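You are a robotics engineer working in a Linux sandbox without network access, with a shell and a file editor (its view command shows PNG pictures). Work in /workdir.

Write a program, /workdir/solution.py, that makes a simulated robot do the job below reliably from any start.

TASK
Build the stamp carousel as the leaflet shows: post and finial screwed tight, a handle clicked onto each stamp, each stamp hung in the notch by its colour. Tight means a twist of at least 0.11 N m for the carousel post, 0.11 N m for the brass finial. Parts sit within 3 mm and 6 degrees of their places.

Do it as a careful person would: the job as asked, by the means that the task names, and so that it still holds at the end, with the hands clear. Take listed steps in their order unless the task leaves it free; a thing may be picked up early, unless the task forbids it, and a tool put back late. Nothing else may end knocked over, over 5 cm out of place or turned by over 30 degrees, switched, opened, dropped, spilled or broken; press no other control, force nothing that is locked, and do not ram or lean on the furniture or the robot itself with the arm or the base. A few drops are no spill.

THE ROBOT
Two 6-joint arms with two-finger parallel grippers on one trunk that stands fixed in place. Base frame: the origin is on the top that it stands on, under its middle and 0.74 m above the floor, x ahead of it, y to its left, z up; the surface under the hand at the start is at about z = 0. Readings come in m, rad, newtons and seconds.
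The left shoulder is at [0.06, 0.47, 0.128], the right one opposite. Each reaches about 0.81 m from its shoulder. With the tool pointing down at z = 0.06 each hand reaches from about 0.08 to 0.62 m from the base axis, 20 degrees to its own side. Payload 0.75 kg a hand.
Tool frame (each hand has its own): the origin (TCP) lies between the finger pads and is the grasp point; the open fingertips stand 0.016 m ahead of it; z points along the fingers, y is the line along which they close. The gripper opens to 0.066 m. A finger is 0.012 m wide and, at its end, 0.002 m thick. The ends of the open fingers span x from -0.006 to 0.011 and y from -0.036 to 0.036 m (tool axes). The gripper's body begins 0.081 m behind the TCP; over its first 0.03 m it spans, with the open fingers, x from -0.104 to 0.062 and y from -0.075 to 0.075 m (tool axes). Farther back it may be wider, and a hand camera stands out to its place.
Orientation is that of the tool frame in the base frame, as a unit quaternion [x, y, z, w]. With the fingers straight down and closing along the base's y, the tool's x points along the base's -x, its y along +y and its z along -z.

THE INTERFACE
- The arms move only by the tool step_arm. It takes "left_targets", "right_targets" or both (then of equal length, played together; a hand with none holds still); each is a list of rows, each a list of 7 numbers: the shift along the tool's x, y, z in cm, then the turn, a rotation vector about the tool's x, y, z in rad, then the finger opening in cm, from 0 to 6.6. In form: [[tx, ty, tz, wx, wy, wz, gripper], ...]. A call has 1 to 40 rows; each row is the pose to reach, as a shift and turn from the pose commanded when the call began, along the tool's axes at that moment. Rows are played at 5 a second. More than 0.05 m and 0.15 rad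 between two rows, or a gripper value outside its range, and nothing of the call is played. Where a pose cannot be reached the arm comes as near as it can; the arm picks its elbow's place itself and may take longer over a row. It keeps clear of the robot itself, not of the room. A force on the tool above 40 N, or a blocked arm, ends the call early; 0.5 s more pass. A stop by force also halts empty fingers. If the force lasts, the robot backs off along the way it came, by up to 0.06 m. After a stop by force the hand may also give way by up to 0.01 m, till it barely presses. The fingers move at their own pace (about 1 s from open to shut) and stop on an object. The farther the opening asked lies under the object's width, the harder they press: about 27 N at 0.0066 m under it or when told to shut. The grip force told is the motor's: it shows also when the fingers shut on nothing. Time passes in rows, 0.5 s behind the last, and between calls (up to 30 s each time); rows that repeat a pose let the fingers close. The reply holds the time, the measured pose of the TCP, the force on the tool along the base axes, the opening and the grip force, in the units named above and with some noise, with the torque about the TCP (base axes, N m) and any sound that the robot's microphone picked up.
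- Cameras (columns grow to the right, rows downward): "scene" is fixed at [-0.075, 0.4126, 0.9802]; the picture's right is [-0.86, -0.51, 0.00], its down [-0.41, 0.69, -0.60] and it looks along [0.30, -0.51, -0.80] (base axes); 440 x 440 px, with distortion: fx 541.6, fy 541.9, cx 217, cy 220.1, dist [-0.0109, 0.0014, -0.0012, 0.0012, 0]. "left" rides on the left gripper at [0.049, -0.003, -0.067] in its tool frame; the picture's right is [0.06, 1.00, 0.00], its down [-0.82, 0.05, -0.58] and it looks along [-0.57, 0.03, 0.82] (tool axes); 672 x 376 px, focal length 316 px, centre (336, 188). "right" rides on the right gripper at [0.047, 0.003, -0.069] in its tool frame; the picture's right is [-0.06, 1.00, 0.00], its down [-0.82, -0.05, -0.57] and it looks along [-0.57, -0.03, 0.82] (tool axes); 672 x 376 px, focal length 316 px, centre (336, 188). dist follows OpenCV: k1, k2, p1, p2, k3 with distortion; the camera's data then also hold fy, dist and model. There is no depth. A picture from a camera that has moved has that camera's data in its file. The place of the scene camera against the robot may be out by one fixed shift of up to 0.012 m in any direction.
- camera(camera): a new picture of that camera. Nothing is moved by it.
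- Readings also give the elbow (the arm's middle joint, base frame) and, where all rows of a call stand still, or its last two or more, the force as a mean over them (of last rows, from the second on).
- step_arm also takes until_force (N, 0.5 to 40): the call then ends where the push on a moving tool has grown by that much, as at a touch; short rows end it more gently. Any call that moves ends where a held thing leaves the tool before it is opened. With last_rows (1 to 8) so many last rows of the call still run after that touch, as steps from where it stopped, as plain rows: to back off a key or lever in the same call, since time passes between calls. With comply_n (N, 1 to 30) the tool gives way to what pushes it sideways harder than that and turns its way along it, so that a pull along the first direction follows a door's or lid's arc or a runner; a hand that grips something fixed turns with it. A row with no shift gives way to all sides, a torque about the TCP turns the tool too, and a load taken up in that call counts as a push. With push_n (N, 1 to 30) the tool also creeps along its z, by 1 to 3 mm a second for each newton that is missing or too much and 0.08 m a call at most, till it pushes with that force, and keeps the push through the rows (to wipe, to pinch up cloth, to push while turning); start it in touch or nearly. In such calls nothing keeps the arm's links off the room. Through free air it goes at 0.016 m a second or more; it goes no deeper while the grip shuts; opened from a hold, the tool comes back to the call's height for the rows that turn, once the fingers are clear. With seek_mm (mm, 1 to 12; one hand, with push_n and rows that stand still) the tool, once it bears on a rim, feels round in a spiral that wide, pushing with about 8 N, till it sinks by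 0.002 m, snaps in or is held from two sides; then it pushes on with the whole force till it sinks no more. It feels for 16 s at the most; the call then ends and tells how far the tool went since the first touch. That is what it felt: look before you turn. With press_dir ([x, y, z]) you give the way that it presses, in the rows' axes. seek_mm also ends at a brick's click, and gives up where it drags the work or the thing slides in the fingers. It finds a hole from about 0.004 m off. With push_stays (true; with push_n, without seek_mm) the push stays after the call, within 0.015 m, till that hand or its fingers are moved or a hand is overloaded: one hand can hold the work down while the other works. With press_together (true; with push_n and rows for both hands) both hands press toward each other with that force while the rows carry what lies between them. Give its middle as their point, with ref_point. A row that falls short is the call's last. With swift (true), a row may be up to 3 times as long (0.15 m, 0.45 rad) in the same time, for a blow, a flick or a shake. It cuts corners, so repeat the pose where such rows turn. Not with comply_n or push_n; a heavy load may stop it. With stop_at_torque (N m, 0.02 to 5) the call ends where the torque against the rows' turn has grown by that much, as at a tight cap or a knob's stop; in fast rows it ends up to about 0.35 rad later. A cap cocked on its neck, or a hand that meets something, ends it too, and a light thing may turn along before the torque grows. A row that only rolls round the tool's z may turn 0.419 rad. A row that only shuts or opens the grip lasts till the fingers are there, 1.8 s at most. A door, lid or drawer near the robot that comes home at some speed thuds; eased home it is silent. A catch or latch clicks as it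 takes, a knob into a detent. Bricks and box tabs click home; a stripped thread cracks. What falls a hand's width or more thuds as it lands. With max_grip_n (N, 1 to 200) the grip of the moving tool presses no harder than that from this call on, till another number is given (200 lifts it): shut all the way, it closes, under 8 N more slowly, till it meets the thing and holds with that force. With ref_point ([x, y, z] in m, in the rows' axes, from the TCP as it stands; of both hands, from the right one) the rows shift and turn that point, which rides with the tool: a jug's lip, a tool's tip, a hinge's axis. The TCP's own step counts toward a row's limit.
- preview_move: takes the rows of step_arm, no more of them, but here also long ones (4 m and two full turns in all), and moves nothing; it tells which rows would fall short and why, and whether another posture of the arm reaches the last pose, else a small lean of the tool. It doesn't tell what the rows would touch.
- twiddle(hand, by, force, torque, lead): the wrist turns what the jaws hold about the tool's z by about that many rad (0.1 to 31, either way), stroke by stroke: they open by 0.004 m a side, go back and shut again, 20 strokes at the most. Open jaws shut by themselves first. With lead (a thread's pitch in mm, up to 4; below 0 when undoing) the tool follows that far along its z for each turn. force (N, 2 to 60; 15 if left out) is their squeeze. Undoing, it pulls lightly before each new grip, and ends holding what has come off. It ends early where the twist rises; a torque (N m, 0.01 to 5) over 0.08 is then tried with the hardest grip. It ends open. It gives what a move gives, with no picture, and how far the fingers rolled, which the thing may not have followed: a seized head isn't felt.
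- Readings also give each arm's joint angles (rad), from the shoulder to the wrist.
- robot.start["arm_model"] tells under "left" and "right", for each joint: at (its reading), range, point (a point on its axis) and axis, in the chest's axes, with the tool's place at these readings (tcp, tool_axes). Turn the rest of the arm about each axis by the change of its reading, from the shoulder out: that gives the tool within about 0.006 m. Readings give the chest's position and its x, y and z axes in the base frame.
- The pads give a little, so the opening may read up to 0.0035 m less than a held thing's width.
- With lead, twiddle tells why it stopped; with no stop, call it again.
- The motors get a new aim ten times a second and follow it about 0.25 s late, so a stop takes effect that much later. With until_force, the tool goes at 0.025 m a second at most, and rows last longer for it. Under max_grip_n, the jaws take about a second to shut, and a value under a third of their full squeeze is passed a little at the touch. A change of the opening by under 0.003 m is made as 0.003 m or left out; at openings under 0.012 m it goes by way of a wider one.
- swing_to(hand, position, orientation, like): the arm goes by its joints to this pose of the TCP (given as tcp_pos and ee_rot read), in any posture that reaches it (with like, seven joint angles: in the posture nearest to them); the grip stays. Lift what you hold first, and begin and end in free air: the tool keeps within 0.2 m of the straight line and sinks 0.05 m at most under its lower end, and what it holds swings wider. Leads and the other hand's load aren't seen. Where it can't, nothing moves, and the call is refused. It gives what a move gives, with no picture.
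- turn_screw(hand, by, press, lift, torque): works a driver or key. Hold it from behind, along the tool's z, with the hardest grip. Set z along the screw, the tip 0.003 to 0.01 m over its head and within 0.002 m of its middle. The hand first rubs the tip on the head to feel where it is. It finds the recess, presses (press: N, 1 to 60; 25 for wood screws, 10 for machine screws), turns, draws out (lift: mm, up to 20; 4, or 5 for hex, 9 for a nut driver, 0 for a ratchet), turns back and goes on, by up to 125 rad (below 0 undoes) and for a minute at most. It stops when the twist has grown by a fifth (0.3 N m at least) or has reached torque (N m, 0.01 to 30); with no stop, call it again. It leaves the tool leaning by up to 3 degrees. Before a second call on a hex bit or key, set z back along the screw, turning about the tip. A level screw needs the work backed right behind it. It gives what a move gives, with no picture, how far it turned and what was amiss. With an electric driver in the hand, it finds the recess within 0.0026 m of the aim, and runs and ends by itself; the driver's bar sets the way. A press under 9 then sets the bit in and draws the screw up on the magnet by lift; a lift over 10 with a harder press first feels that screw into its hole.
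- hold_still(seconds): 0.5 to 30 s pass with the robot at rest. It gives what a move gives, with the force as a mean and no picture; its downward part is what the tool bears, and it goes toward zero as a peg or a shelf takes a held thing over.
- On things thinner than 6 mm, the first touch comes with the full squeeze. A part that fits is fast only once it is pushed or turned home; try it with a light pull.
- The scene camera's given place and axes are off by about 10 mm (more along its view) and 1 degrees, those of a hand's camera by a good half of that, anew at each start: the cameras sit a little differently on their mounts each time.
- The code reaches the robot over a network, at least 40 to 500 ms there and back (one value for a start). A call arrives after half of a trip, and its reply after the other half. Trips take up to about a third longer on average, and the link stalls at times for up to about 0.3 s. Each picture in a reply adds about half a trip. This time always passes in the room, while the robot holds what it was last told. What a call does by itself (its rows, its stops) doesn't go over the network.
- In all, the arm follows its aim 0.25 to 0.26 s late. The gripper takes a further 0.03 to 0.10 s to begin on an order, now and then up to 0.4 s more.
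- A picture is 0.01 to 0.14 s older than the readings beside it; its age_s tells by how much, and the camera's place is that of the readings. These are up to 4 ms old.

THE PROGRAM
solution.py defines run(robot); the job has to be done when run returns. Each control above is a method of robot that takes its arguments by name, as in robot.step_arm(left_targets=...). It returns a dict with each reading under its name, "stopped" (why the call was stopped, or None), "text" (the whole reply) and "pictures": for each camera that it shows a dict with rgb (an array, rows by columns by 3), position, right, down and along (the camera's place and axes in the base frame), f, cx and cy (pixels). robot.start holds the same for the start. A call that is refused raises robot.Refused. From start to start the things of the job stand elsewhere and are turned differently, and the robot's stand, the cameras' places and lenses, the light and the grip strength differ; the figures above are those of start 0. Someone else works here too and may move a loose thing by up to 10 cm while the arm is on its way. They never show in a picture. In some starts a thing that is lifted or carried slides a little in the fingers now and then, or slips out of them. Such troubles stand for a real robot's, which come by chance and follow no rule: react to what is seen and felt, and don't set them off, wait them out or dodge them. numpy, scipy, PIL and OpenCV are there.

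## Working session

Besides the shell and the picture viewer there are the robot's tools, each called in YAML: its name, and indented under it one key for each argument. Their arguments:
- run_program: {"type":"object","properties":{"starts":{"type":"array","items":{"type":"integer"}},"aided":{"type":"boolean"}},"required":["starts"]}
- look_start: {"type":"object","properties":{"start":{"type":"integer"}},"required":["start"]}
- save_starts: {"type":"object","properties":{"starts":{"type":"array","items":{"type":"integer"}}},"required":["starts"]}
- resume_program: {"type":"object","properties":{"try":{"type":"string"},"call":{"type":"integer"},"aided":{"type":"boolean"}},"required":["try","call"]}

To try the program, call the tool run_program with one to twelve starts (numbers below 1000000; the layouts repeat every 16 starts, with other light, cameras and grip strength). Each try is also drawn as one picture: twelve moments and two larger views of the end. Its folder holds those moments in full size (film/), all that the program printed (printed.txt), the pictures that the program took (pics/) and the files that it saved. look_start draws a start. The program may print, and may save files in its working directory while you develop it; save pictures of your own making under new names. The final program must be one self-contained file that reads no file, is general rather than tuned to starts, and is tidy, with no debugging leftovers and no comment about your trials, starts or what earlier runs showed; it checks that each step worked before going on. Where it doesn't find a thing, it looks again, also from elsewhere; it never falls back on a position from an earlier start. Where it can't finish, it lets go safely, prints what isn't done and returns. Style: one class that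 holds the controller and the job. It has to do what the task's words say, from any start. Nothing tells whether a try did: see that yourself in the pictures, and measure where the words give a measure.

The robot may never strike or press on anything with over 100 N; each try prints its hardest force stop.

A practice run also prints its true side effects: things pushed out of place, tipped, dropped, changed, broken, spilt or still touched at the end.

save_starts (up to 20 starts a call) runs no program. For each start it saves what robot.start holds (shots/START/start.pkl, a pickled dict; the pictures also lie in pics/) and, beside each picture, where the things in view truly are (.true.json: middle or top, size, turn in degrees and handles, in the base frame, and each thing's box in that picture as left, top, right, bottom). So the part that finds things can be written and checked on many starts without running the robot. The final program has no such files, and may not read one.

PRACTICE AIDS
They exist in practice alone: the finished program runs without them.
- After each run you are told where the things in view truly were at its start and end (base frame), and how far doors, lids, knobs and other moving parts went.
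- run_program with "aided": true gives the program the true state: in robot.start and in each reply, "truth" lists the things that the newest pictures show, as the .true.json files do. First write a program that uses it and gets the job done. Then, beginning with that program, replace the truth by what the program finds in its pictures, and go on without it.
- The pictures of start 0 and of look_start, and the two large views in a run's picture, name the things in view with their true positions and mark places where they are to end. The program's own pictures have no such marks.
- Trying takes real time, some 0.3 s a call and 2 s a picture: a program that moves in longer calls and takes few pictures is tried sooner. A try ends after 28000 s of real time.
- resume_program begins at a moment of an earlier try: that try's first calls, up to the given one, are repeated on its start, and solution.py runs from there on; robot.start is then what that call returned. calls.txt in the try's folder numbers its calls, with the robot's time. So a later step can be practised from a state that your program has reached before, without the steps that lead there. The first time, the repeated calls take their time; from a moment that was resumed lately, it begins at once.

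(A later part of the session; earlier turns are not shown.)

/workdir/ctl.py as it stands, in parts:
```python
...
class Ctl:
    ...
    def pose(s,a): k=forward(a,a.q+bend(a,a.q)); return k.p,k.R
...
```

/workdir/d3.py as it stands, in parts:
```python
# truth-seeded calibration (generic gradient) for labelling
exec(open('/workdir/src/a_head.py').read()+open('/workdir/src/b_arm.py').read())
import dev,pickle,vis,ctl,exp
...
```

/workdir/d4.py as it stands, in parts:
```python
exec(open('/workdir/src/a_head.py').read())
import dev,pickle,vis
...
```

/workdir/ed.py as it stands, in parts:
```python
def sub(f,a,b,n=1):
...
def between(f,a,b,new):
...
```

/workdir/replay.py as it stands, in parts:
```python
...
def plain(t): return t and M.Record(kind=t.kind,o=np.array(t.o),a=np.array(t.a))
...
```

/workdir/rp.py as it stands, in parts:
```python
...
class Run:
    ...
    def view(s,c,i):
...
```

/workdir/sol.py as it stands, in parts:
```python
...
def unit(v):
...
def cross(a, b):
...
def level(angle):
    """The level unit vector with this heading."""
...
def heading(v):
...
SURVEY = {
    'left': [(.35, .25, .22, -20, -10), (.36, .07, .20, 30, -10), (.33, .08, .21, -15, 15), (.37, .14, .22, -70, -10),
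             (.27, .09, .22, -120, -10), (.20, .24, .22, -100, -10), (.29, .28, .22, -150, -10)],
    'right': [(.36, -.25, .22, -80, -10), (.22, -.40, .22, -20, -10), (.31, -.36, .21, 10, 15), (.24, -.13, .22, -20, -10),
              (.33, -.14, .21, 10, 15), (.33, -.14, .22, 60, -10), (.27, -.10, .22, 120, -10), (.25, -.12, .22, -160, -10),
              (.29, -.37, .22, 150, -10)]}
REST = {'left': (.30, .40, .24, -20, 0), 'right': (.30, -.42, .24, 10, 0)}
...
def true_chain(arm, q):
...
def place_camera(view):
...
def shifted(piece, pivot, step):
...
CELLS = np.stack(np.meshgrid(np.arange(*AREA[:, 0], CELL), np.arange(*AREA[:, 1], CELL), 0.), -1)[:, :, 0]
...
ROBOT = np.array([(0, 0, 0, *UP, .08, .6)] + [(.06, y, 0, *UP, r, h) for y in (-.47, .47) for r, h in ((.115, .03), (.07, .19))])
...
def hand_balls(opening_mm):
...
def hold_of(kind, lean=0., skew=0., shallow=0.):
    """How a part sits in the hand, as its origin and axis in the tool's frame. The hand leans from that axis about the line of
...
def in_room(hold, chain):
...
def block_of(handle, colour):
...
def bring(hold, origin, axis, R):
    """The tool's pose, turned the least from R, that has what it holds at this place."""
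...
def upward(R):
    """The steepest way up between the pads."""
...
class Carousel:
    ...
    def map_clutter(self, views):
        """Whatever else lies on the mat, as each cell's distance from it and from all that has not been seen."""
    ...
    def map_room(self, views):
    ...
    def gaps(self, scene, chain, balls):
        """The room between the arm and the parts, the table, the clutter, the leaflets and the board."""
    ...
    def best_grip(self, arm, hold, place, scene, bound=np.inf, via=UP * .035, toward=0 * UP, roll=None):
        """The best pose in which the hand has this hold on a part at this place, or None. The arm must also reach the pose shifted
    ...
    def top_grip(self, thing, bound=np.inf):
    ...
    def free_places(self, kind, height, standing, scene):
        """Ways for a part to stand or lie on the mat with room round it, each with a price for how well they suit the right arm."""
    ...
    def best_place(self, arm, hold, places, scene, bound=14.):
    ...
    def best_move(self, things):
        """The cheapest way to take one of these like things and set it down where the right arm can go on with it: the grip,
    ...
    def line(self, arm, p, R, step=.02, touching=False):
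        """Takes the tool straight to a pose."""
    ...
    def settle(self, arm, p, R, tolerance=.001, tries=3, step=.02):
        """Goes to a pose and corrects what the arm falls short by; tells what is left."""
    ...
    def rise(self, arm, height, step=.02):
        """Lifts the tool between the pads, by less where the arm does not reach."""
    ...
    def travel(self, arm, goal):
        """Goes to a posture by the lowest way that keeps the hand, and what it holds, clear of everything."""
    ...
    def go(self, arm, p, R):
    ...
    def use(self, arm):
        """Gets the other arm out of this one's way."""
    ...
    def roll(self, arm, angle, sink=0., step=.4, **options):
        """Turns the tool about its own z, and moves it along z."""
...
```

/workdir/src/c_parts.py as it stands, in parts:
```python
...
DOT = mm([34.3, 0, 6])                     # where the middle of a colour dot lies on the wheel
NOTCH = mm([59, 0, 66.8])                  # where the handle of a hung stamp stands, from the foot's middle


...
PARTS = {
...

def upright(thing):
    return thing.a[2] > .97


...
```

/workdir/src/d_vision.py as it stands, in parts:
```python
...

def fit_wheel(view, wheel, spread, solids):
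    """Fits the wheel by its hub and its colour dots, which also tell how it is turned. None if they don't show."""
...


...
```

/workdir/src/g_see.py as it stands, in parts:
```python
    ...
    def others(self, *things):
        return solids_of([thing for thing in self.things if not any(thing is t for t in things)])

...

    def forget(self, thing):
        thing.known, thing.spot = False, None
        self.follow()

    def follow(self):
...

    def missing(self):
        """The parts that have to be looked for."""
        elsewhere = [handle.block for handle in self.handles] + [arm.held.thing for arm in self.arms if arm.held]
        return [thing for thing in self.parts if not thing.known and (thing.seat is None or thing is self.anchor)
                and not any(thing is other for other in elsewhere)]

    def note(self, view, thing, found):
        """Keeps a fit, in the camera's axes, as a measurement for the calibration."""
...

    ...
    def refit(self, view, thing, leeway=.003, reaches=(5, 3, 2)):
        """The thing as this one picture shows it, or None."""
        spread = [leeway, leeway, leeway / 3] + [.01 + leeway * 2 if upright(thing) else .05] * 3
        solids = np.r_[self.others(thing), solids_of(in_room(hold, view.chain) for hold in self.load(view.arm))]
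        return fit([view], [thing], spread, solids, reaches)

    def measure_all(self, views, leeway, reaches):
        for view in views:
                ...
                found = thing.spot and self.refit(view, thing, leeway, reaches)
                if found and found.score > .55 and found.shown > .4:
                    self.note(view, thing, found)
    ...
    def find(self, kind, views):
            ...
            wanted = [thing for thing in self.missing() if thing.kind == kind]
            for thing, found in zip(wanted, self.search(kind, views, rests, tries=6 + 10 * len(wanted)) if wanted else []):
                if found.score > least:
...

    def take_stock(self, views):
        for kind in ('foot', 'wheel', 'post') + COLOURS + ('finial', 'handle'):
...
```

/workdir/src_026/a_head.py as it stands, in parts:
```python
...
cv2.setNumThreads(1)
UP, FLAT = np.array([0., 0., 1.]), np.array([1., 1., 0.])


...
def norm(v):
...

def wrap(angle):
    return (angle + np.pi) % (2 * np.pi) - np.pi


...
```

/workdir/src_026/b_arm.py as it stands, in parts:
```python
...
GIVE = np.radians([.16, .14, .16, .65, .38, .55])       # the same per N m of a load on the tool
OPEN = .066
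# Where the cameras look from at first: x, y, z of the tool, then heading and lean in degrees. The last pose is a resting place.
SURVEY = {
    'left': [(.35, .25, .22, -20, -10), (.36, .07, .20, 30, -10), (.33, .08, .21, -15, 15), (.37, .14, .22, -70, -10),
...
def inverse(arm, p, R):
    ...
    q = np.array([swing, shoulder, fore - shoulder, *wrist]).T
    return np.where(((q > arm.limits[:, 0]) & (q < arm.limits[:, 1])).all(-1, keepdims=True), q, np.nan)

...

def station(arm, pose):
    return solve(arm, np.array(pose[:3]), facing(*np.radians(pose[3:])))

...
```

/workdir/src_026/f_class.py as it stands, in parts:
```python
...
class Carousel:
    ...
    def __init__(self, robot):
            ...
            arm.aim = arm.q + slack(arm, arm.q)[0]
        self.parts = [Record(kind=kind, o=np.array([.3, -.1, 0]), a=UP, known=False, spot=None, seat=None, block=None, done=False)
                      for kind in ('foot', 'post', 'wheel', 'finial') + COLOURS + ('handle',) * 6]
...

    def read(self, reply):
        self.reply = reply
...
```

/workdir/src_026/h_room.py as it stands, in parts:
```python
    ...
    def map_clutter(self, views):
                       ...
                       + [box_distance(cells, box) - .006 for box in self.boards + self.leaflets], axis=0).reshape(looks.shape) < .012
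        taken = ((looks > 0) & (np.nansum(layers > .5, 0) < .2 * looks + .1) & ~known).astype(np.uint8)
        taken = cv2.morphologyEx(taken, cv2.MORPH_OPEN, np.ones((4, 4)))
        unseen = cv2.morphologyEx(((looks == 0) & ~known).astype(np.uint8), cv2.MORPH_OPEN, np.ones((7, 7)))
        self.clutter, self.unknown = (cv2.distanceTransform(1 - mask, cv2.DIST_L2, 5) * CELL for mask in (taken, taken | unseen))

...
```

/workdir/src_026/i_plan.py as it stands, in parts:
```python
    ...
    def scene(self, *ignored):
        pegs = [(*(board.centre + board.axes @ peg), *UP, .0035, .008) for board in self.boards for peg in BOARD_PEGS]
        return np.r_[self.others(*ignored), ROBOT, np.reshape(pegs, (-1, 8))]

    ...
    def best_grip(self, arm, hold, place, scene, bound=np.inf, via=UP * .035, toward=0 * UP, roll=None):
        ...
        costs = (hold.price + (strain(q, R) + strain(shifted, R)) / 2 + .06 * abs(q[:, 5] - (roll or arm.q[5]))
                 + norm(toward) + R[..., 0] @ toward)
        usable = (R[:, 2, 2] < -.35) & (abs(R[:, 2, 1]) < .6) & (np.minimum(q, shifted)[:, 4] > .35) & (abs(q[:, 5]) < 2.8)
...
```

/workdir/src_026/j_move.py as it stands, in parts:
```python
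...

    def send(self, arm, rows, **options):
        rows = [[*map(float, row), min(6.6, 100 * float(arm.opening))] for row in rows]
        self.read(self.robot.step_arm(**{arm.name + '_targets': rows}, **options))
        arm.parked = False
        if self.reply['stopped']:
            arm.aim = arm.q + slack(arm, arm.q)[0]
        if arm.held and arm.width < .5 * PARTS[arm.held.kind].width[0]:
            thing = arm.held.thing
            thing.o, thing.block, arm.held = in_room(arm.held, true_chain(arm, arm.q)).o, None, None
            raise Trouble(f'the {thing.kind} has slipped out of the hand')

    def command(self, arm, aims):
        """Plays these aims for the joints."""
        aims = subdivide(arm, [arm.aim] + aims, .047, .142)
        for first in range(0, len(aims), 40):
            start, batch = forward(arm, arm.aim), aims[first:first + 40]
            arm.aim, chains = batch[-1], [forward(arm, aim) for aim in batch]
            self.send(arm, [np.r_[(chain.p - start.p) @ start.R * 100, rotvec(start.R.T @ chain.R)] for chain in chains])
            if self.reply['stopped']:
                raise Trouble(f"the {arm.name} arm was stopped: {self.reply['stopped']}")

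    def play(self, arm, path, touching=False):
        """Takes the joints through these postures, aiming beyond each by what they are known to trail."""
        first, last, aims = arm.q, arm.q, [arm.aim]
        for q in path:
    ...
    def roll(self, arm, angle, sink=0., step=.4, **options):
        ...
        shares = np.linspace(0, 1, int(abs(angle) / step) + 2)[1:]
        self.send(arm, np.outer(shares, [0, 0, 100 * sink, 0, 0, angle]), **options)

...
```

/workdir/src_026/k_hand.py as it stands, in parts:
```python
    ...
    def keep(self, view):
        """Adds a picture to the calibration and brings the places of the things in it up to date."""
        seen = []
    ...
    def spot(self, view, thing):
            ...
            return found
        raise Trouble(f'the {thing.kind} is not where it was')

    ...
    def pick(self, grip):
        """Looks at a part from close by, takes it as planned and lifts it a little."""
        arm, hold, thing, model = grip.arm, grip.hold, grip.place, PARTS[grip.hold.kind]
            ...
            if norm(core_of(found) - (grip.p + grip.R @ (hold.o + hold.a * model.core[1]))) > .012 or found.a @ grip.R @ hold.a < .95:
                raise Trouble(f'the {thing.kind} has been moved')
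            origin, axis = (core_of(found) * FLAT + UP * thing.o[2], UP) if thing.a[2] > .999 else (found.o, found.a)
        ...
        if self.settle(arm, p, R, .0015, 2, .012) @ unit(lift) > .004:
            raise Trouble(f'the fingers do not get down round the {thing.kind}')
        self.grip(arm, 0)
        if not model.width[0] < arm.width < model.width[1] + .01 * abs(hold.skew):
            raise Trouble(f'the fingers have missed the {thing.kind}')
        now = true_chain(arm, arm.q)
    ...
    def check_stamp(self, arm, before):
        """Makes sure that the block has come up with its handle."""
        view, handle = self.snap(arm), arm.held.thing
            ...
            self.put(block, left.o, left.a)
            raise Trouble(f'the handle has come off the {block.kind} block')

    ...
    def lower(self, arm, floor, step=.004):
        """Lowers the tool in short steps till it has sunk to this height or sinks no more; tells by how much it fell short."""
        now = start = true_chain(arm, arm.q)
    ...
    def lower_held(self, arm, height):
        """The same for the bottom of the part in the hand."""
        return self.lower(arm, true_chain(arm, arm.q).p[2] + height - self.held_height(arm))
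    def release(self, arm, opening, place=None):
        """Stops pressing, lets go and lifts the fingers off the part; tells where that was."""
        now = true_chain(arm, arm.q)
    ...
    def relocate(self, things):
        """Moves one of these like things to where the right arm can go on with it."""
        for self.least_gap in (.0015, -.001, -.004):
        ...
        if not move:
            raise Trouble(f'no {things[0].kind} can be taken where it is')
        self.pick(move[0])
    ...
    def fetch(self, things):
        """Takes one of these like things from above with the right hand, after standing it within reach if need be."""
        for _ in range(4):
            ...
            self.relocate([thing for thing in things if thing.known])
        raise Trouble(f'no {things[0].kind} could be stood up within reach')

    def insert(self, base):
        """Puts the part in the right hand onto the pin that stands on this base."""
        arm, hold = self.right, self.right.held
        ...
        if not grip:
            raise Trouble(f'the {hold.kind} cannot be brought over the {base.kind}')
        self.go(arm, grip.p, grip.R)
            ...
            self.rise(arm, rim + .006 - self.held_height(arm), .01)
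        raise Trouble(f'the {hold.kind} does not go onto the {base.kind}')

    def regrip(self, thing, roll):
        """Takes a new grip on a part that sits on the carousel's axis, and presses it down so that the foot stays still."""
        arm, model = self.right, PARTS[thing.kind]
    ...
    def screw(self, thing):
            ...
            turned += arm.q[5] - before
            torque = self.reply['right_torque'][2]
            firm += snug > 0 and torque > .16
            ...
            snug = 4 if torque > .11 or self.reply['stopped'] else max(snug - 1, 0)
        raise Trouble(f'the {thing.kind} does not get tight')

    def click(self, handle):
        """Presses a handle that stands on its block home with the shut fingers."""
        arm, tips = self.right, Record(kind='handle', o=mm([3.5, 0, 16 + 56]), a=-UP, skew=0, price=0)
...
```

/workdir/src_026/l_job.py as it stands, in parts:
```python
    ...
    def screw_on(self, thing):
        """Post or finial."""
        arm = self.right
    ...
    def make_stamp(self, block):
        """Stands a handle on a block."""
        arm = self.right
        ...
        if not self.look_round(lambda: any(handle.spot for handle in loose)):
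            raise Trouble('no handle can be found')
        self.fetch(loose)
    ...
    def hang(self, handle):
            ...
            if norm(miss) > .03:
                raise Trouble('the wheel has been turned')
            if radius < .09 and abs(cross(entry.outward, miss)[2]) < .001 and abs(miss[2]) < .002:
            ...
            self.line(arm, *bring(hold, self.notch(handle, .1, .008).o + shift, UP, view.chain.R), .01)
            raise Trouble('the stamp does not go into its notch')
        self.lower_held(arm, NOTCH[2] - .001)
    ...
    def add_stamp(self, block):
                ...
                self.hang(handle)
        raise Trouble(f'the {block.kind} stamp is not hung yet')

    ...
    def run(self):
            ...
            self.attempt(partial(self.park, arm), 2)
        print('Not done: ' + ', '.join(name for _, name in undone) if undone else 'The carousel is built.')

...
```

```bash
cd /workdir && cat > /tmp/edit1.py <<'E'
from ed import *
# ---- limits in reading space
sub('b_arm.py',"""    return np.where(((q > arm.limits[:, 0]) & (q < arm.limits[:, 1])).all(-1, keepdims=True), q, np.nan)""",
"""    readings = q - arm.cal[:6]
    return np.where(((readings > arm.limits[:, 0]) & (readings < arm.limits[:, 1])).all(-1, keepdims=True), q, np.nan)""")
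sub('b_arm.py',"""OPEN = .066
# Where the cameras look from at first: x, y, z of the tool, then heading and lean in degrees. The last pose is a resting place.""",
"""OPEN = .066
INWARD, FOLDED = 1.32, 2.58    # how far an arm may swing toward the trunk, and fold its elbow, and stay clear of the robot
# Where the cameras look over the table from, and where the arms wait: x, y, z of the tool, then heading and lean in degrees.""")
sub('b_arm.py',"""def station(arm, pose):
    return solve(arm, np.array(pose[:3]), facing(*np.radians(pose[3:])))""",
"""def station(arm, pose, twist=0.):
    yaw, lean = np.radians(pose[3:])
    return solve(arm, np.array(pose[:3]), facing(yaw + twist, lean))""")
sub('a_head.py',"""def wrap(angle):
    return (angle + np.pi) % (2 * np.pi) - np.pi
""","""def among(thing, things):
    return any(thing is other for other in things)
""")
sub('a_head.py',"UP, FLAT = np.array([0., 0., 1.]), np.array([1., 1., 0.])","UP, FLAT = np.array([0., 0., 1.]), np.array([1., 1., 0.])\nNOWHERE = -UP    # the place of a part that is not on the table")
sub('c_parts.py',"""NOTCH = mm([59, 0, 66.8])                  # where the handle of a hung stamp stands, from the foot's middle""",
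"""NOTCH = mm([59, 0, 66.8])                  # where the handle of a hung stamp stands, from the foot's middle
HOVER = .008                               # how far above that it slides in""")
sub('c_parts.py',"""def upright(thing):""","""def notch_of(colour):
    return rot_z(COLOURS.index(colour) * np.pi / 3) @ NOTCH


def upright(thing):""")
# ---- class
between('f_class.py',"        self.parts = [Record(","    def read(self",'''        self.parts = [Record(kind=kind, o=NOWHERE, a=UP, known=False, spot=None, seat=None, block=None, done=False)
                      for kind in ('foot', 'post', 'wheel', 'finial') + COLOURS + ('handle',) * 6]
        self.foot, self.post, self.wheel, self.finial = self.parts[:4]
        self.blocks, self.handles = self.parts[4:10], self.parts[10:]
        self.anchor, self.wheel_yaw = self.foot, 0.    # the part by which the carousel is followed; the heading of the red notch
        self.foot.seat = np.zeros(3)
        self.views, self.spots, self.doubts, self.leaflets, self.boards = [], [], [], [], []
        self.clutter, self.unknown = np.ones(CELLS.shape[:2], np.float32), np.zeros(CELLS.shape[:2], np.float32)
        self.least_gap, self.whim, self.troubles, self.shaken = .0015, 0 * UP, 0, False

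    @property
    def things(self):
        """The parts whose places are known."""
        return [thing for thing in self.parts if thing.known]

    def new_arm(self, hand, index):
        start = self.robot.start
        model, picture = start['arm_model'][hand], start['pictures'][hand]
        (p, R), (eye, axes) = tool_pose(start, hand), camera_pose(picture)
        limits = np.array(model['range'])[JOINTS] * [[1], [1], [1], [.7], [1], [1]] + [.04, -.04]
        limits[0], limits[2, 1] = (-INWARD, 2) if hand == 'left' else (-2, INWARD), FOLDED
        return Record(name=hand, index=index, shoulder=np.add(model['point'][1], start['chest position']), limits=limits,
                      signs=np.array([-1, 1, 1, -1, 1, -1] if hand == 'left' else [1] * 6),
                      camera=(R.T @ (eye - p), R.T @ axes), cal=np.zeros(15), cal_prior=(np.zeros(15), np.diag(CAL_SPREAD ** -2)),
                      side=np.zeros(6), opening=OPEN, held=None, parked=False)

''')
# ---- seeing
sub('g_see.py',"if not any(thing is t for t in things)])","if not among(thing, things)])")
sub('g_see.py',"""    def forget(self, thing):
        thing.known, thing.spot = False, None
        self.follow()
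""",'''    def seat(self, thing, offset):
        """Notes that a part sits on the carousel, this far from the foot's middle."""
        thing.seat = offset
        if thing is self.wheel:
            self.anchor = self.put(thing, self.foot.o * FLAT + offset)
        self.follow()

    def forget(self, thing):
        """Notes that a thing has to be looked for. Till then the arms keep clear of where it was."""
        thing.known, thing.spot = False, None
        if thing is not self.anchor:
            thing.seat = None
        self.follow()
''')
between('g_see.py',"    def missing(self)","    def note(self",'''    def missing(self):
        """The parts that have to be looked for."""
        fitted = [handle.block for handle in self.handles]
        return [thing for thing in self.parts if not thing.known and (thing.seat is None or thing is self.anchor) and not among(thing, fitted)]

''')
between('g_see.py',"        solids = np.r_[self.others(thing), solids_of(in_room","    def measure_all",'''        solids = np.r_[self.others(thing, thing.block), solids_of(in_room(hold, view.chain) for hold in self.load(view.arm))]
        if thing.kind == 'wheel':
            return fit_wheel(view, thing, spread[:5] + [.3], solids)
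        return fit([view], [thing, block_of(thing, thing.block.kind)] if thing.block and thing.block.done else [thing], spread, solids, reaches)

''')
sub('g_see.py',"if found and found.score > .55 and found.shown > .4:","if plain(found):")
sub('d_vision.py',"def fit_wheel(view",'''def plain(found, least=.55):
    """Whether a fit shows its part beyond doubt."""
    return bool(found and found.score > least and found.shown > .4)


def fit_wheel(view''')
between('g_see.py',"            for thing, found in zip(wanted, self.search","    def take_stock",'''            results = self.search(kind, views, rests, tries=6 + 10 * len(wanted)) if wanted else []
            sure = [found for found in results if found.score > (.8 if any(norm(core_of(found) - at) < .01 for at in self.doubts) else least)]
            for thing, found in zip(wanted, sure):
                self.put(thing, found.o, found.a)

''')
# ---- room
between('h_room.py',"        taken = ((looks > 0)","        self.clutter, self.unknown = (cv2",'''        taken = np.where(looks > 0, np.nansum(layers > .5, 0) < .2 * looks + .1, self.clutter == 0) & ~known
        taken = cv2.morphologyEx(taken.astype(np.uint8), cv2.MORPH_OPEN, np.ones((4, 4)))
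        unseen = cv2.morphologyEx(((looks == 0) & (self.unknown == 0) & ~known).astype(np.uint8), cv2.MORPH_OPEN, np.ones((7, 7)))
''')
# ---- planning
sub('i_plan.py',"""        return np.r_[self.others(*ignored), ROBOT, np.reshape(pegs, (-1, 8))]""",
"""        return np.r_[solids_of(thing for thing in self.parts if not among(thing, ignored)), ROBOT, np.reshape(pegs, (-1, 8))]""")
sub('i_plan.py',"+ norm(toward) + R[..., 0] @ toward)","+ norm(toward) + R[..., 0] @ (toward + self.whim))")
# ---- moving
between('j_move.py',"    def send(self","    def play(self",'''    def send(self, arm, rows, **options):
        """Plays rows, and tells why they ended early if they did."""
        rows = [[*map(float, row), min(6.6, 100 * float(arm.opening))] for row in rows]
        self.read(self.robot.step_arm(**{arm.name + '_targets': rows}, **options))
        arm.parked = False
        stop = self.reply['stopped'] or 'out of reach' in self.reply['text'] and 'out of reach'
        if stop:
            arm.aim = arm.q + slack(arm, arm.q)[0]
        if arm.held and arm.width < .5 * PARTS[arm.held.kind].width[0]:
            hold, arm.held = arm.held, None
            raise Trouble(f'the {hold.kind} has slipped out of the hand')
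        return stop

    def command(self, arm, aims):
        """Plays these aims for the joints."""
        aims = subdivide(arm, [arm.aim] + aims, .047, .142)
        for first in range(0, len(aims), 40):
            start, batch = forward(arm, arm.aim), aims[first:first + 40]
            arm.aim, chains = batch[-1], [forward(arm, aim) for aim in batch]
            stop = self.send(arm, [np.r_[(chain.p - start.p) @ start.R * 100, rotvec(start.R.T @ chain.R)] for chain in chains])
            if stop:
                raise Trouble(f'the {arm.name} arm was stopped: {stop}')

''')
sub('j_move.py',"        self.send(arm, np.outer(shares, [0, 0, 100 * sink","        return self.send(arm, np.outer(shares, [0, 0, 100 * sink")
E
python3 /tmp/edit1.py && grep -n "wrap(" src/*.py; python3 - <<'E'
from rp import *
import collections
C=collections.Counter()
for run in ('026_start0','026_start1','026_start2','026_start4'):
    R=Run(run)
    for i,(n,kw,r) in enumerate(R.L):
        if r.get('stopped'): C[str(r['stopped'])[:70]]+=1
        if 'out of reach' in r.get('text',''): C['OOR '+[l for l in r['text'].split('\n') if 'reach' in l][0].split('(')[-1][7:50]]+=1
for k,v in C.most_common(): print(v,k)
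E
```

```text
97 OOR the arm would meet the robot's body; short 
11 OOR  the arm would meet the robot's body; short
3 stopped in row 14 (right hand): the torque grew by the amount asked; t
2 stopped in row 13 (right hand): the torque grew by the amount asked; t
2 stopped in row 12 (right hand): the torque grew by the amount asked; t
1 stopped in row 3 (right hand): the force on the tool passed its limit 
1 OOR  the shoulder); short by 0.005 m and 0.017 
1 OOR  the shoulder); short by 0.008 m and 0.035 
1 OOR  the shoulder); short by 0.023 m and 0.017 
```

```bash
cd /workdir && cat build.py && git mv 2>/dev/null; mv src/l_job.py /tmp/old_l_job.py; mv src/k_hand.py /tmp/old_k_hand.py
cat > src/k_look.py <<'E'
    # ---- looking again

    def keep(self, view):
        """Adds a picture to the calibration and brings the places of the things in it up to date."""
        seen = []
        for thing in self.things:
            found = thing.spot and self.refit(view, thing, .005, (10, 6, 3, 2))
            if plain(found):
                self.note(view, thing, found)
                seen.append(thing)
        self.views.append(Record(arm=view.arm, q=view.q, load=view.load, sightings=view.sightings, chain=view.chain, eye=view.eye, R=view.R))
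        self.adjust((6, 3))
        place_camera(view)
        for thing in seen:
            found = self.refit(view, thing, .005, (10, 6, 3, 2))
            if plain(found, .6) and (norm(found.moved[:2]) > .0015 + .006 * norm(found.o - view.eye) or norm(cross(found.a, thing.a)) > .1):
                del view.sightings[thing.spot.index]
                self.note(view, self.put(thing, found.o, found.a), found)
        return view

    def spot(self, view, thing):
        """The thing as this picture shows it, also if it has shifted a little."""
        for leeway, reaches, least in ((.003, (8, 5, 3, 2), .5), (.01, (24, 14, 8, 4, 2, 2), .7)):
            found = self.refit(view, thing, leeway, reaches)
            if found and found.score > least:
                return found
        self.doubts.append(core_of(thing))
        raise Trouble(f'the {thing.kind} is not where it was')

    def need(self, *things):
        if not all(thing.known for thing in things):
            raise Trouble(f"the {' and the '.join(thing.kind for thing in things if not thing.known)} cannot be found")

    def tour(self, twist=0.):
        """Pictures of the whole table, by one arm after the other."""
        views = []
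        for arm in self.arms:
            self.use(arm)
            arm.opening = OPEN
            for goal in (station(arm, pose, twist) for pose in SURVEY[arm.name]):
                if goal is not None:
                    self.travel(arm, goal)
                    views.append(self.snap(arm))
        return views

    def shows(self, views, thing):
        """Whether one of these pictures shows a thing where it should be."""
        nearest = sorted(views, key=lambda view: norm(view.eye - thing.o))
        return any(plain(self.refit(view, thing, .005, (8, 5, 3, 2)), .6) for view in nearest)

    def check_seat(self, views, thing, seat):
        """Notes whether a part sits on the carousel, as it also may after slipping from the hand."""
        self.forget(thing)
        if self.shows(views, Record(kind=thing.kind, o=self.anchor.o * FLAT + rot_z(self.wheel_yaw) @ seat, a=UP, block=thing.block)):
            self.seat(thing, seat)
        else:
            thing.done = False

    def review(self):
        """Looks over the table again, each time from other angles: drops what is not where it was and finds what is missing."""
        views = [self.keep(view) for view in self.tour((0, .6, -.6)[self.reviews % 3])]
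        self.reviews += 1
        for view in views:
            place_camera(view)
        for thing in self.things:
            if thing.spot and (self.doubted(thing) or not self.shows(views, thing)):
                self.forget(thing)
        self.find(self.anchor.kind, views)
        if self.anchor.known and self.shows(views, self.anchor):
            fitted = [(thing, UP * FITS[thing.kind][1:].mean()) for thing, base in zip(self.parts[1:4], self.parts)
                      if base.done and not thing.done and thing is not self.anchor]
            for thing, seat in fitted + [(handle, notch_of(handle.block.kind)) for handle in self.handles if handle.block]:
                if not thing.spot:
                    self.check_seat(views, thing, seat)
        for handle in self.handles:
            if not handle.known and handle.seat is None:
                handle.block = None
        self.take_stock(views)
        for thing in self.missing():
            if thing is not self.anchor:
                thing.o = NOWHERE
        self.map_clutter(views)

    def measure_hold(self, view):
        """Finds how the part sits in the hand, also if it has slid or swung, and tells where that puts it in the room."""
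        hold, chain = view.arm.held, view.chain
        frame, expected, block = np.kron(np.eye(2), chain.R), in_room(hold.first, chain), hold.thing.block

        def fitted(place, spread, reaches):
            if hold.kind == 'wheel':
                return fit_wheel(view, place, frame * np.square([.003, .001, .003, .03, .1, .3]) @ frame.T, solids_of([]))
            pieces = [place, block_of(place, block.kind)] if block else [place]
            return fit([view], pieces, frame * np.square(spread) @ frame.T, solids_of([]), reaches)

        found = fitted(expected, [.002, .001, .001, .015, .04, .01], (12, 7, 4, 2, 2))
        if not found or found.score < .75 or abs(found.moved @ frame)[2] > .0015:
            starts = [shifted(expected, chain.p, np.r_[-UP * slide, chain.R[:, 1] * swing])
                      for slide in (0, .005, .01) for swing in (0, .35, -.35, .7, -.7, 1.05, -1.05, 1.4, -1.4)]
            tries = filter(None, (fitted(start, [.004, .001, .005, .03, .2, .1], (20, 12, 7, 4, 2, 2)) for start in starts))
            slid = max(tries, key=lambda result: result.score - .1 * norm(result.a - expected.a), default=None)
            if slid and slid.score > max(found.score + .05 if found else 0, .5):
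                found, hold.first = slid, Record(kind=hold.kind, o=(slid.o - chain.p) @ chain.R, a=slid.a @ chain.R)
        if found and found.score > .4:
            hold.o, hold.a = (found.o - chain.p) @ chain.R, found.a @ chain.R
        return in_room(hold, chain)

E
cat > src/l_hand.py <<'E'
    # ---- handling

    def pick(self, grip, height=.025):
        """Looks at a part from close by, takes it as planned and lifts it a little."""
        arm, hold, thing, model = grip.arm, grip.hold, grip.place, PARTS[grip.hold.kind]
        self.use(arm)
        arm.opening, p, R = grip.opening, grip.p, grip.R
        lift = upward(R) * max(.03, top_of(thing) - (p + R[:, 2] * .016)[2] + .014)
        back = next((back for back in (.02, .01) if solve(arm, p + lift - R[:, 2] * back, R) is not None), 0)
        self.go(arm, p + lift - R[:, 2] * back, R)
        for _ in range(3):
            found = self.spot(self.keep(self.snap(arm)), thing)
            if norm(core_of(found) - (grip.p + grip.R @ (hold.o + hold.a * model.core[1]))) > .012 or found.a @ grip.R @ hold.a < .95:
                raise Trouble(f'the {thing.kind} has been moved')
            origin, axis = (core_of(found) * FLAT + UP * thing.o[2], UP) if thing.a[2] > .999 else (found.o, found.a)
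            (p, R), before = bring(hold, origin, axis, grip.R), p
            self.settle(arm, p + lift, R, .0015, 2)
            if norm(p - before) < .004:
                break
        if self.settle(arm, p, R, .0015, 2, .012) @ unit(lift) > .004:
            raise Trouble(f'the fingers do not get down round the {thing.kind}')
        self.grip(arm, 0)
        if not model.width[0] < arm.width < model.width[1] + .01 * abs(hold.skew):
            raise Trouble(f'the fingers have missed the {thing.kind}')
        now = true_chain(arm, arm.q)
        arm.held = Record(kind=thing.kind, thing=thing, o=(origin - now.p) @ now.R, a=axis @ now.R, skew=0, price=0, retreat=None)
        arm.held.o[1] -= (arm.held.o + arm.held.a * model.grasp[0])[1]
        arm.held.first = Record(**vars(arm.held))
        loose, thing.o = thing.seat is None, NOWHERE
        self.forget(thing)
        self.rise(arm, height, .012)
        if thing.block and loose:
            self.check_stamp(arm, Record(o=origin, a=axis))

    def check_stamp(self, arm, before):
        """Makes sure that the block has come up with its handle."""
        view, handle = self.snap(arm), arm.held.thing
        held, block = in_room(arm.held, view.chain), handle.block
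        lifted, left = (fit([view], [block_of(place, block.kind)], [.002] * 3 + [.03] * 3, solids_of([held]), (8, 5, 3, 2))
                        for place in (held, before))
        if left and left.score > max(.5, lifted.score if lifted else 0):
            handle.block, block.done = None, False
            self.put(block, left.o, left.a)
            raise Trouble(f'the handle has come off the {block.kind} block')
        self.measure_hold(view)

    def held_height(self, arm):
        return in_room(arm.held, true_chain(arm, arm.q)).o[2]

    def lower(self, arm, floor, step=.004):
        """Lowers the tool in short steps till it has sunk to this height or sinks no more; tells by how much it fell short."""
        now = start = true_chain(arm, arm.q)
        while now.p[2] > floor + .001:
            before = now.p[2]
            self.line(arm, start.p * FLAT + UP * max(before - step, floor - .001), start.R, touching=True)
            now = true_chain(arm, arm.q)
            if before - now.p[2] < .0009:
                break
        return now.p[2] - floor

    def lower_held(self, arm, height):
        """The same for the bottom of the part in the hand."""
        return self.lower(arm, true_chain(arm, arm.q).p[2] + height - self.held_height(arm))

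    def release(self, arm, opening, place=None):
        """Stops pressing, lets go and lifts the fingers off the part; tells where that was."""
        now = true_chain(arm, arm.q)
        place, arm.held = place or in_room(arm.held, now), None
        self.press(arm, 0)
        self.grip(arm, opening)
        self.rise(arm, max(.035, top_of(place) - (now.p + now.R[:, 2] * .016)[2] + .018), .015)
        return place

    def set_down(self, arm, standing):
        """Sets what the hand holds on a free place; lying if it cannot be stood."""
        hold, thing, scene = arm.held, arm.held.thing, self.scene()
        places = self.free_places(hold.kind, BLOCK_TOP if thing.block else 0, standing, scene)
        for _ in range(3):
            grip = self.best_place(arm, hold, places, scene)
            if not grip:
                break
            self.go(arm, grip.p + UP * .02, grip.R)
            self.measure_hold(self.snap(arm))
            p, R = bring(hold, grip.place.o, grip.place.a, grip.R)
            q = solve(arm, p, R)
            if q is not None and norm(rotvec(R @ grip.R.T)) < .4 and self.gaps(scene, true_chain(arm, q), hand_balls(40)).min() > 0:
                self.settle(arm, p + UP * .003, R, .0015, 2, .012)
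                if self.lower(arm, p[2] - .002) < .008:
                    place = self.release(arm, grip.opening)
                    self.put(thing, place.o * FLAT + UP * grip.place.o[2], grip.place.a)
                    return self.keep(self.snap(arm))
                self.rise(arm, .03)
                places = [place for place in places if norm(place.o - grip.place.o) > .05]
        return self.set_down(arm, False) if standing and hold.kind != 'wheel' else self.let_go(arm)

    def let_go(self, arm):
        """Lowers what the hand holds to the mat just as it hangs."""
        poses = [solve(arm, place.o + UP * .11, facing(heading(place.o - arm.shoulder)))
                 for place in self.free_places(arm.held.kind, 0, True, self.scene())]
        self.travel(arm, next((q for q in poses if q is not None), station(arm, REST[arm.name])))
        self.lower(arm, .02)
        raise Trouble(f'the {self.release(arm, .05).kind} could not be set down as planned')

    def relocate(self, things):
        """Moves one of these like things to where the right arm can go on with it."""
        for self.least_gap in (.0015, -.001, -.004):
            move = self.best_move(things)
            if move:
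                break
        self.least_gap = .0015
        if not move:
            raise Trouble(f'no {things[0].kind} can be taken where it is')
        self.pick(move[0])
        self.set_down(move[0].arm, move[1])

    def fetch(self, things):
        """Takes one of these like things from above with the right hand, after standing it within reach if need be."""
        for _ in range(4):
            grips = [self.top_grip(thing, 3) for thing in things if upright(thing)]
            if any(grips):
                return self.pick(min(filter(None, grips), key=lambda grip: grip.cost))
            self.relocate(things)
        raise Trouble(f'no {things[0].kind} could be stood up within reach')

    # ---- fitting

    def grip_over(self, hold, base):
        """The pose in which the right hand has a part over the pin that it goes onto."""
        rim, rest, _ = FITS[hold.kind]
        over = Record(o=base.o * FLAT + UP * (rim + .016), a=UP)
        grip = self.best_grip(self.right, hold, over, self.scene(), via=UP * (rest - rim - .016), roll=-2 * (hold.kind in PITCH))
        if not grip:
            raise Trouble(f'the {hold.kind} cannot be brought over the {base.kind}')
        return grip.p, grip.R

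    def align(self, locate, ledge):
        """Brings the part in the right hand just above this height, over the point that locate finds in a picture."""
        arm = self.right
        for clearance in (.008, .004, .003, .003, .003):
            view = self.snap(arm)
            held, target = self.measure_hold(view), locate(view) * FLAT
            if norm(held.o * FLAT - target) < .0006 and held.o[2] < ledge + .006:
                break
            self.line(arm, *bring(arm.held, target + UP * (ledge + clearance), UP, view.chain.R))

    def insert(self, base):
        """Puts the part in the right hand onto the pin that stands on this base."""
        arm, hold = self.right, self.right.held
        (rim, rest, _), over = FITS[hold.kind], self.grip_over(hold, base)
        self.go(arm, *over)
        hold.retreat = over
        for offset in SPIRAL * .0012:
            self.align(lambda view: core_of(self.spot(view, base)) + offset, rim)
            self.lower_held(arm, rest - .001)
            if self.measure_hold(self.snap(arm)).o[2] < rest + .003:
                return
            self.rise(arm, rim + .006 - self.held_height(arm), .01)
        raise Trouble(f'the {hold.kind} does not go onto the {base.kind}')

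    def thread_wheel(self, tip, R):
        """Lowers the wheel onto the post, which it hides, and feels round where it is caught on the tip or the shoulder."""
        arm, (ledge, rest, _) = self.right, FITS['wheel']
        over, offsets = bring(arm.held, tip * FLAT + UP * (ledge + .016), UP, R), list(SPIRAL * .0035)
        self.go(arm, *over)
        arm.held.retreat = over
        while offsets:
            aim = tip + offsets.pop(0)
            self.align(lambda view: aim, ledge)
            self.lower_held(arm, rest - .011)
            held = self.measure_hold(self.snap(arm))
            if held.o[2] < rest - .007:
                break
            if held.o[2] < rest + .003:
                return
            if held.o[2] < ledge - .006:
                ledge, tip, offsets = held.o[2], held.o, list(SPIRAL[1:] * .0018)
            self.rise(arm, ledge + .005 - self.held_height(arm), .01)
        raise Trouble('the wheel does not go onto the post')

    def regrip(self, thing, roll):
        """Takes a new grip on a part that sits on the carousel's axis, and presses it down so that the foot stays still."""
        arm, model = self.right, PARTS[thing.kind]
        self.press(arm, 0)
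        self.grip(arm, model.width[1] + .01)
        self.roll(arm, roll - arm.q[5])
        view = self.keep(self.snap(arm))
        origin = self.spot(view, self.anchor).o * FLAT + UP * (FITS[thing.kind][2] + .001)
        p, R = bring(hold_of(thing.kind), origin, UP, view.chain.R)
        for _ in range(2):
            self.settle(arm, p, R, .0015)
            self.grip(arm, 0)
            if model.width[0] < arm.width < model.width[1]:
                return self.bear_down(arm)
            self.grip(arm, model.width[1] + .01)
            p = p + UP * .002
        raise Trouble(f'the fingers have missed the {thing.kind}')

    def bear_down(self, arm):
        now = true_chain(arm, arm.q)
        self.line(arm, now.p - UP * .003, now.R, touching=True)

    def tighten(self, thing):
        """Turns a part on in small steps with a fresh grip; tells whether the twist rose well above what counts as tight."""
        self.regrip(thing, .5)
        firm = 0
        for step in range(14):
            self.roll(self.right, .1, step=.035)
            torque = self.reply['right_torque'][2]
            firm += torque > .16
            if firm > 4 or firm > 1 and torque > .24:
                return True
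            if step > 6 and torque < .11:
                break
        return False

    def screw(self, thing):
        """Turns a part stroke by stroke till it is tight."""
        arm, (_, rest, home), lead = self.right, FITS[thing.kind], PITCH[thing.kind] / (2 * np.pi)
        turned = 0.
        for _ in range(24):
            if arm.q[5] > 2 or arm.opening:
                self.regrip(thing, -2.75)
            before = arm.q[5]
            stop = self.roll(arm, 2.75 - before, (2.75 - before) * lead, stop_at_torque=.13)
            turned += arm.q[5] - before
            if (stop or self.reply['right_torque'][2] > .11) and self.tighten(thing):
                return
            if turned * lead > 2.5 * (rest - home):
                break
        raise Trouble(f'the {thing.kind} does not get tight')

    def click(self, handle):
        """Presses a handle that stands on its block home with the shut fingers."""
        arm, tips = self.right, Record(kind='handle', o=mm([3.5, 0, 16 + 56]), a=-UP, skew=0, price=0)
        grip = self.best_grip(arm, tips, handle, self.scene(handle, handle.block))
        if not grip:
            return self.relocate([handle])
        self.use(arm)
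        arm.opening = grip.opening
        self.go(arm, grip.p + UP * .018, grip.R)
        found = self.spot(self.keep(self.snap(arm)), handle)
        p, R = bring(tips, (found.o + found.a * .05) * FLAT + UP * BLOCK_TOP, UP, grip.R)
        self.grip(arm, 0)
        self.settle(arm, p + UP * .004, R)
        self.lower(arm, p[2] - .001)
        for force in (10, 15, 20, 25, 29):
            self.press(arm, force - 4, force, force)
            if 'snap' in str(self.reply.get('heard')):
                break
        self.press(arm, force / 2, 0)
        self.rise(arm, .02)
        handle.block.done = True

    def notch(self, handle, radius, wheel):
        """Where a stamp's handle hovers, this far out, on its way into the notch of its colour."""
        outward = unit(rot_z(self.wheel_yaw) @ notch_of(handle.block.kind) * FLAT)
        return Record(kind='handle', o=wheel.o * FLAT + outward * radius + UP * (NOTCH[2] + HOVER), a=UP, outward=outward)

    def notch_grip(self, handle, hold):
        entry = self.notch(handle, .1, self.wheel)
        return self.best_grip(self.right, hold, entry, self.scene(handle, handle.block), via=entry.outward * -.04, toward=entry.outward * -.8)

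    def slide_in(self, handle):
        """Guides the neck of the stamp in the right hand to the end of its notch."""
        arm, hold = self.right, self.right.held
        for _ in range(10):
            view = self.snap(arm)
            held, wheel = self.measure_hold(view), self.spot(view, self.wheel)
            entry = self.notch(handle, .1, wheel)
            neck = held.o + held.a * .025 - wheel.o
            radius, aside = neck @ entry.outward, abs(cross(entry.outward, neck)[2])
            if aside > .025:
                raise Trouble('the wheel has been turned')
            hold.retreat = bring(hold, entry.o, UP, view.chain.R)
            if radius < NOTCH[0] + .0007 and aside < .002:
                return
            ready = radius < .078 or radius < .088 and aside < .0012 and abs(held.o[2] - entry.o[2]) < .002
            goal = max(radius - .016, NOTCH[0] - .002) if ready else max(radius - .012, .085)
            self.line(arm, *bring(hold, self.notch(handle, goal, wheel).o, UP, view.chain.R), .007, goal < .07)
        raise Trouble('the stamp does not go into its notch')

E
cat > src/m_job.py <<'E'
    # ---- the job

    def survey(self):
        views = self.tour()
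        self.map_room(views)
        for view in views:
            view.image = view.free = None

    def clear_foot(self):
        """Moves away the loose parts that could not be reached under the wheel."""
        self.need(self.foot)
        for thing in [self.finial] + self.blocks + self.handles:
            if thing.spot and norm((core_of(thing) - self.foot.o) * FLAT) < (.145 if thing.kind == 'handle' else .115):
                self.relocate([thing])

    def screw_on(self, thing):
        """Post or finial."""
        arm, (_, rest, home) = self.right, FITS[thing.kind]
        self.need(self.anchor, thing)
        if thing.seat is None:
            self.fetch([thing])
            self.insert(self.anchor)
            arm.held = None
            self.seat(thing, UP * rest)
            self.bear_down(arm)
        else:
            self.use(arm)
            arm.opening = OPEN
            self.go(arm, thing.o * FLAT + UP * (top_of(thing) + .035), facing(heading(thing.o - arm.shoulder)))
        self.screw(thing)
        self.seat(thing, UP * home)
        self.release(arm, .05, thing)
        found = self.refit(self.keep(self.snap(arm)), thing, .009, (12, 8, 5, 3, 2))
        if plain(found, .7) and found.o[2] > rest - .001:
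            raise Trouble(f'the {thing.kind} has not gone down its thread')
        thing.done = True

    def put_wheel_on(self):
        arm = self.right
        self.need(self.anchor, self.wheel)
        if self.wheel.seat is None:
            self.use(arm)
            arm.opening = OPEN
            self.go(arm, *self.grip_over(hold_of('wheel'), self.foot))
            view = self.keep(self.snap(arm))
            post = self.spot(view, self.post)
            tip = (post.o + post.a * .1 - view.eye) @ view.R
            self.fetch([self.wheel])
            place_camera(view)
            self.thread_wheel(view.eye + view.R @ tip, view.chain.R)
            self.release(arm, .05)
            self.seat(self.wheel, UP * FITS['wheel'][2])
            self.spot(self.keep(self.snap(arm)), self.wheel)
        self.wheel.done = True

    def handle_of(self, block):
        return next((handle for handle in self.handles if handle.block is block), None)

    def make_stamp(self, block):
        """Stands a handle on a block."""
        arm = self.right
        for _ in range(3):
            over = Record(o=block.o + UP * BLOCK_TOP, a=UP)
            if upright(block) and block.o[2] < .005 and self.best_grip(arm, hold_of('handle'), over, self.scene(block), 1.6):
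                break
            self.relocate([block])
        loose = [handle for handle in self.handles if handle.known and not handle.block]
        if not loose:
            raise Trouble('no handle can be found')
        self.fetch(loose)
        handle = arm.held.thing
        self.insert(block)
        place = self.release(arm, .04)
        handle.block, block.done = block, False
        self.put(handle, place.o * FLAT + UP * BLOCK_TOP)

    def check_notches(self, view):
        """Sees how well the hung stamps sit, as far as this picture shows them."""
        shift = self.spot(view, self.wheel).o - self.wheel.o
        for handle in self.handles:
            found = handle.seat is not None and self.refit(view, handle, .008, (10, 6, 3, 2))
            if found and found.shown > .6:
                miss = (core_of(found) - shift - core_of(handle)) * FLAT
                handle.done = found.score > .5 and norm(miss) < .0022 and norm(found.a[:2]) < .07

    def inspect(self):
        """Looks down on the wheel from two sides."""
        arm = self.right
        self.need(self.wheel)
        self.use(arm)
        arm.opening = OPEN
        for toward in heading(self.wheel.o - arm.shoulder) + np.array([-1.2, 1.2]):
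            self.go(arm, self.wheel.o * FLAT - level(toward) * .04 + UP * .2, facing(toward, -.15))
            self.check_notches(self.keep(self.snap(arm)))

    def hang(self, handle):
        """Takes a stamp by its head, slides it into the notch of its colour and lets it down; or rights one that sits badly."""
        arm, scene, options = self.right, self.scene(handle, handle.block), []
        for hold in (hold_of('handle', lean) for lean in np.radians([0, 15, -15, 28, -28])):
            take, give = self.best_grip(arm, hold, handle, scene, 4), self.notch_grip(handle, hold)
            if take and give and upright(handle):
                options.append((take.cost + give.cost + 2 * abs(hold.lean), take, give))
        if not options:
            return self.relocate([handle])
        _, take, give = min(options, key=lambda option: option[0])
        if handle.seat is None:
            self.pick(take)
            give = self.notch_grip(handle, arm.held) or give
            self.go(arm, give.p, give.R)
        else:
            give.p, give.place = give.p + handle.o - give.place.o, handle
            self.pick(give, .005)
        self.slide_in(handle)
        self.lower_held(arm, NOTCH[2] - .002)
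        self.release(arm, .04)
        self.seat(handle, notch_of(handle.block.kind))
        self.check_notches(self.keep(self.snap(arm)))

    def add_stamp(self, block):
        for _ in range(7):
            self.need(self.wheel, block)
            handle = self.handle_of(block)
            if not handle:
                self.make_stamp(block)
            elif handle.done:
                return
            elif upright(handle) and not block.done:
                self.click(handle)
            else:
                self.hang(handle)
        raise Trouble(f'the {block.kind} stamp is not hung yet')

    def free_hands(self):
        """Backs both hands out of what they were doing, and empties them."""
        for arm in self.arms:
            if arm.held:
                self.grip(arm, 0)
                retreat, arm.held.retreat = arm.held.retreat, None
                if retreat:
                    self.line(arm, *retreat, .01)
                self.set_down(arm, True)
            elif not arm.parked:
                self.grip(arm, max(arm.opening, arm.width + .012))
                self.rise(arm, .04)

    def attempt(self, step, tries=6):
        """Does a step. After any trouble the hands are freed and the table is looked over before anything else is done."""
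        for count in range(tries):
            self.whim = level(2.4 * count) * (.4 if count else 0)
            try:
                if self.shaken:
                    self.free_hands()
                    if self.views:
                        self.review()
                self.shaken = False
                step()
                return True
            except (Trouble, self.robot.Refused) as trouble:
                print('Trouble:', trouble)
                self.shaken = True
        return False

    def build(self):
        """The leaflet's steps in their order."""
        frame = (self.survey, self.clear_foot, partial(self.screw_on, self.post), self.put_wheel_on, partial(self.screw_on, self.finial))
        if all(self.attempt(step) or step == self.clear_foot for step in frame):
            for _ in range(3):
                if self.attempt(self.inspect) and all(handle.done for handle in self.handles):
                    break
                for block in self.blocks:
                    self.attempt(partial(self.add_stamp, block))

    def run(self):
        self.build()
        for arm in self.arms:
            self.attempt(partial(self.park, arm))
        undone = [f'the {thing.kind}' for thing in self.parts[1:4] if not thing.done]
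        undone += [f'the {block.kind} stamp' for block in self.blocks if not any(h.done and h.block is block for h in self.handles)]
        print('Not done: ' + ', '.join(undone) if undone else 'The carousel is built.')


def run(robot):
    Carousel(robot).run()
E
cat > /tmp/edit2.py <<'E'
from ed import *
sub('c_parts.py',"HOVER = .008 ","SPIRAL = np.array([0 * UP] * 2 + [level(angle) for angle in np.radians([0, 120, 240, 60, 180, 300])])    # where a fit is tried\nHOVER = .008 ")
s=open('src/c_parts.py').read().split('\n'); i=[k for k,l in enumerate(s) if l.startswith('SPIRAL')][0]; s[i],s[i+1]=s[i+1],s[i]; open('src/c_parts.py','w').write('\n'.join(s))
sub('f_class.py',"self.foot.seat = np.zeros(3)","self.foot.seat, self.foot.done = np.zeros(3), True")
sub('f_class.py',"self.troubles, self.shaken","self.reviews, self.shaken")
sub('g_see.py',"""        if thing.kind == 'wheel':
            return fit_wheel(view, thing, spread[:5] + [.3], solids)
        return fit([view], [thing, block_of(thing, thing.block.kind)] if thing.block and thing.block.done else [thing], spread, solids, reaches)
""","""        if thing.kind != 'wheel':
            clicked = thing.block and thing.block.done
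            return fit([view], [thing, block_of(thing, thing.block.kind)] if clicked else [thing], spread, solids, reaches)
        found = fit_wheel(view, thing, spread[:5] + [.3], solids)
        if plain(found, .7):
            self.wheel_yaw = found.yaw
            self.follow()
        return found
""")
sub('g_see.py','"""The thing as this one picture shows it, or None."""','"""The thing as this one picture shows it, or None. How the wheel is turned is noted on the way."""')
between('g_see.py',"            sure = [found for found in results","    def take_stock",'''            for thing, found in zip(wanted, sorted((found for found in results if found.score > least), key=self.doubted)):
                self.put(thing, found.o, found.a)

    def doubted(self, thing):
        """Whether this is taken for a handle at a place where a close look has shown none."""
        return thing.kind == 'handle' and any(norm(core_of(thing) - place) < .01 for place in self.doubts)

''')
E
python3 /tmp/edit2.py; python3 build.py; bash pp.sh p1.py
```

```text
import glob
def build():
    s=''.join(open(f).read() for f in sorted(glob.glob('/workdir/src/*.py'))); open('/workdir/sol.py','w').write(s.rstrip()+'\n')
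build()
0 7.2 [(-0.38, 0.043), (0.19, 0.7)] 0   [ 4.8   1.41 -6.22 -1.82] han 2.0 z+0.9
1 7.7 [(-0.405, 0.021), (0.195, 0.702)] 0   [ 1.08  1.7  -1.    0.2 ] whe 1.3 z+0.0
2 7.0 [(-0.604, -0.538), (-0.364, 0.062), (0.239, 0.701)] 0   [-0.14 -0.6  -4.57  2.33] 
3 6.8 [(-0.36, 0.063), (0.24, 0.702)] 0   [-2.59 -1.14 -3.58  1.03] 
4 7.7 [(-0.603, -0.534), (-0.357, 0.069), (0.246, 0.702)] 0   [10.53  0.52  2.99  2.  ] 
5 6.6 [(-0.602, -0.53), (-0.356, 0.07), (0.247, 0.703)] 0   [-3.01 -0.09  2.91  3.38] 
6 7.5 [(-0.602, -0.533), (-0.314, 0.109), (0.244, 0.703)] 0   [ 6.06 -0.37 -4.39  0.48] 
7 7.6 [(-0.604, -0.532), (-0.361, 0.068), (0.242, 0.701)] 0   [-3.16 -0.24 -1.03 -0.71] 
8 7.8 [(-0.464, -0.038), (0.139, 0.7)] 0   [ 1.55  1.35 -9.34  0.28] han 0.8 z-1.6
9 6.6 [(-0.604, -0.532), (-0.358, 0.065), (0.239, 0.701)] 0   [-1.04 -1.81  0.72 -1.81] 
10 5.6 [(-0.603, -0.534), (-0.36, 0.066), (0.24, 0.702)] 0   [-2.26 -0.99  0.01 -0.84] 
11 6.4 [(-0.358, 0.071), (0.239, 0.701)] 0   [  1.73   2.3  -10.42  -0.17] 
```

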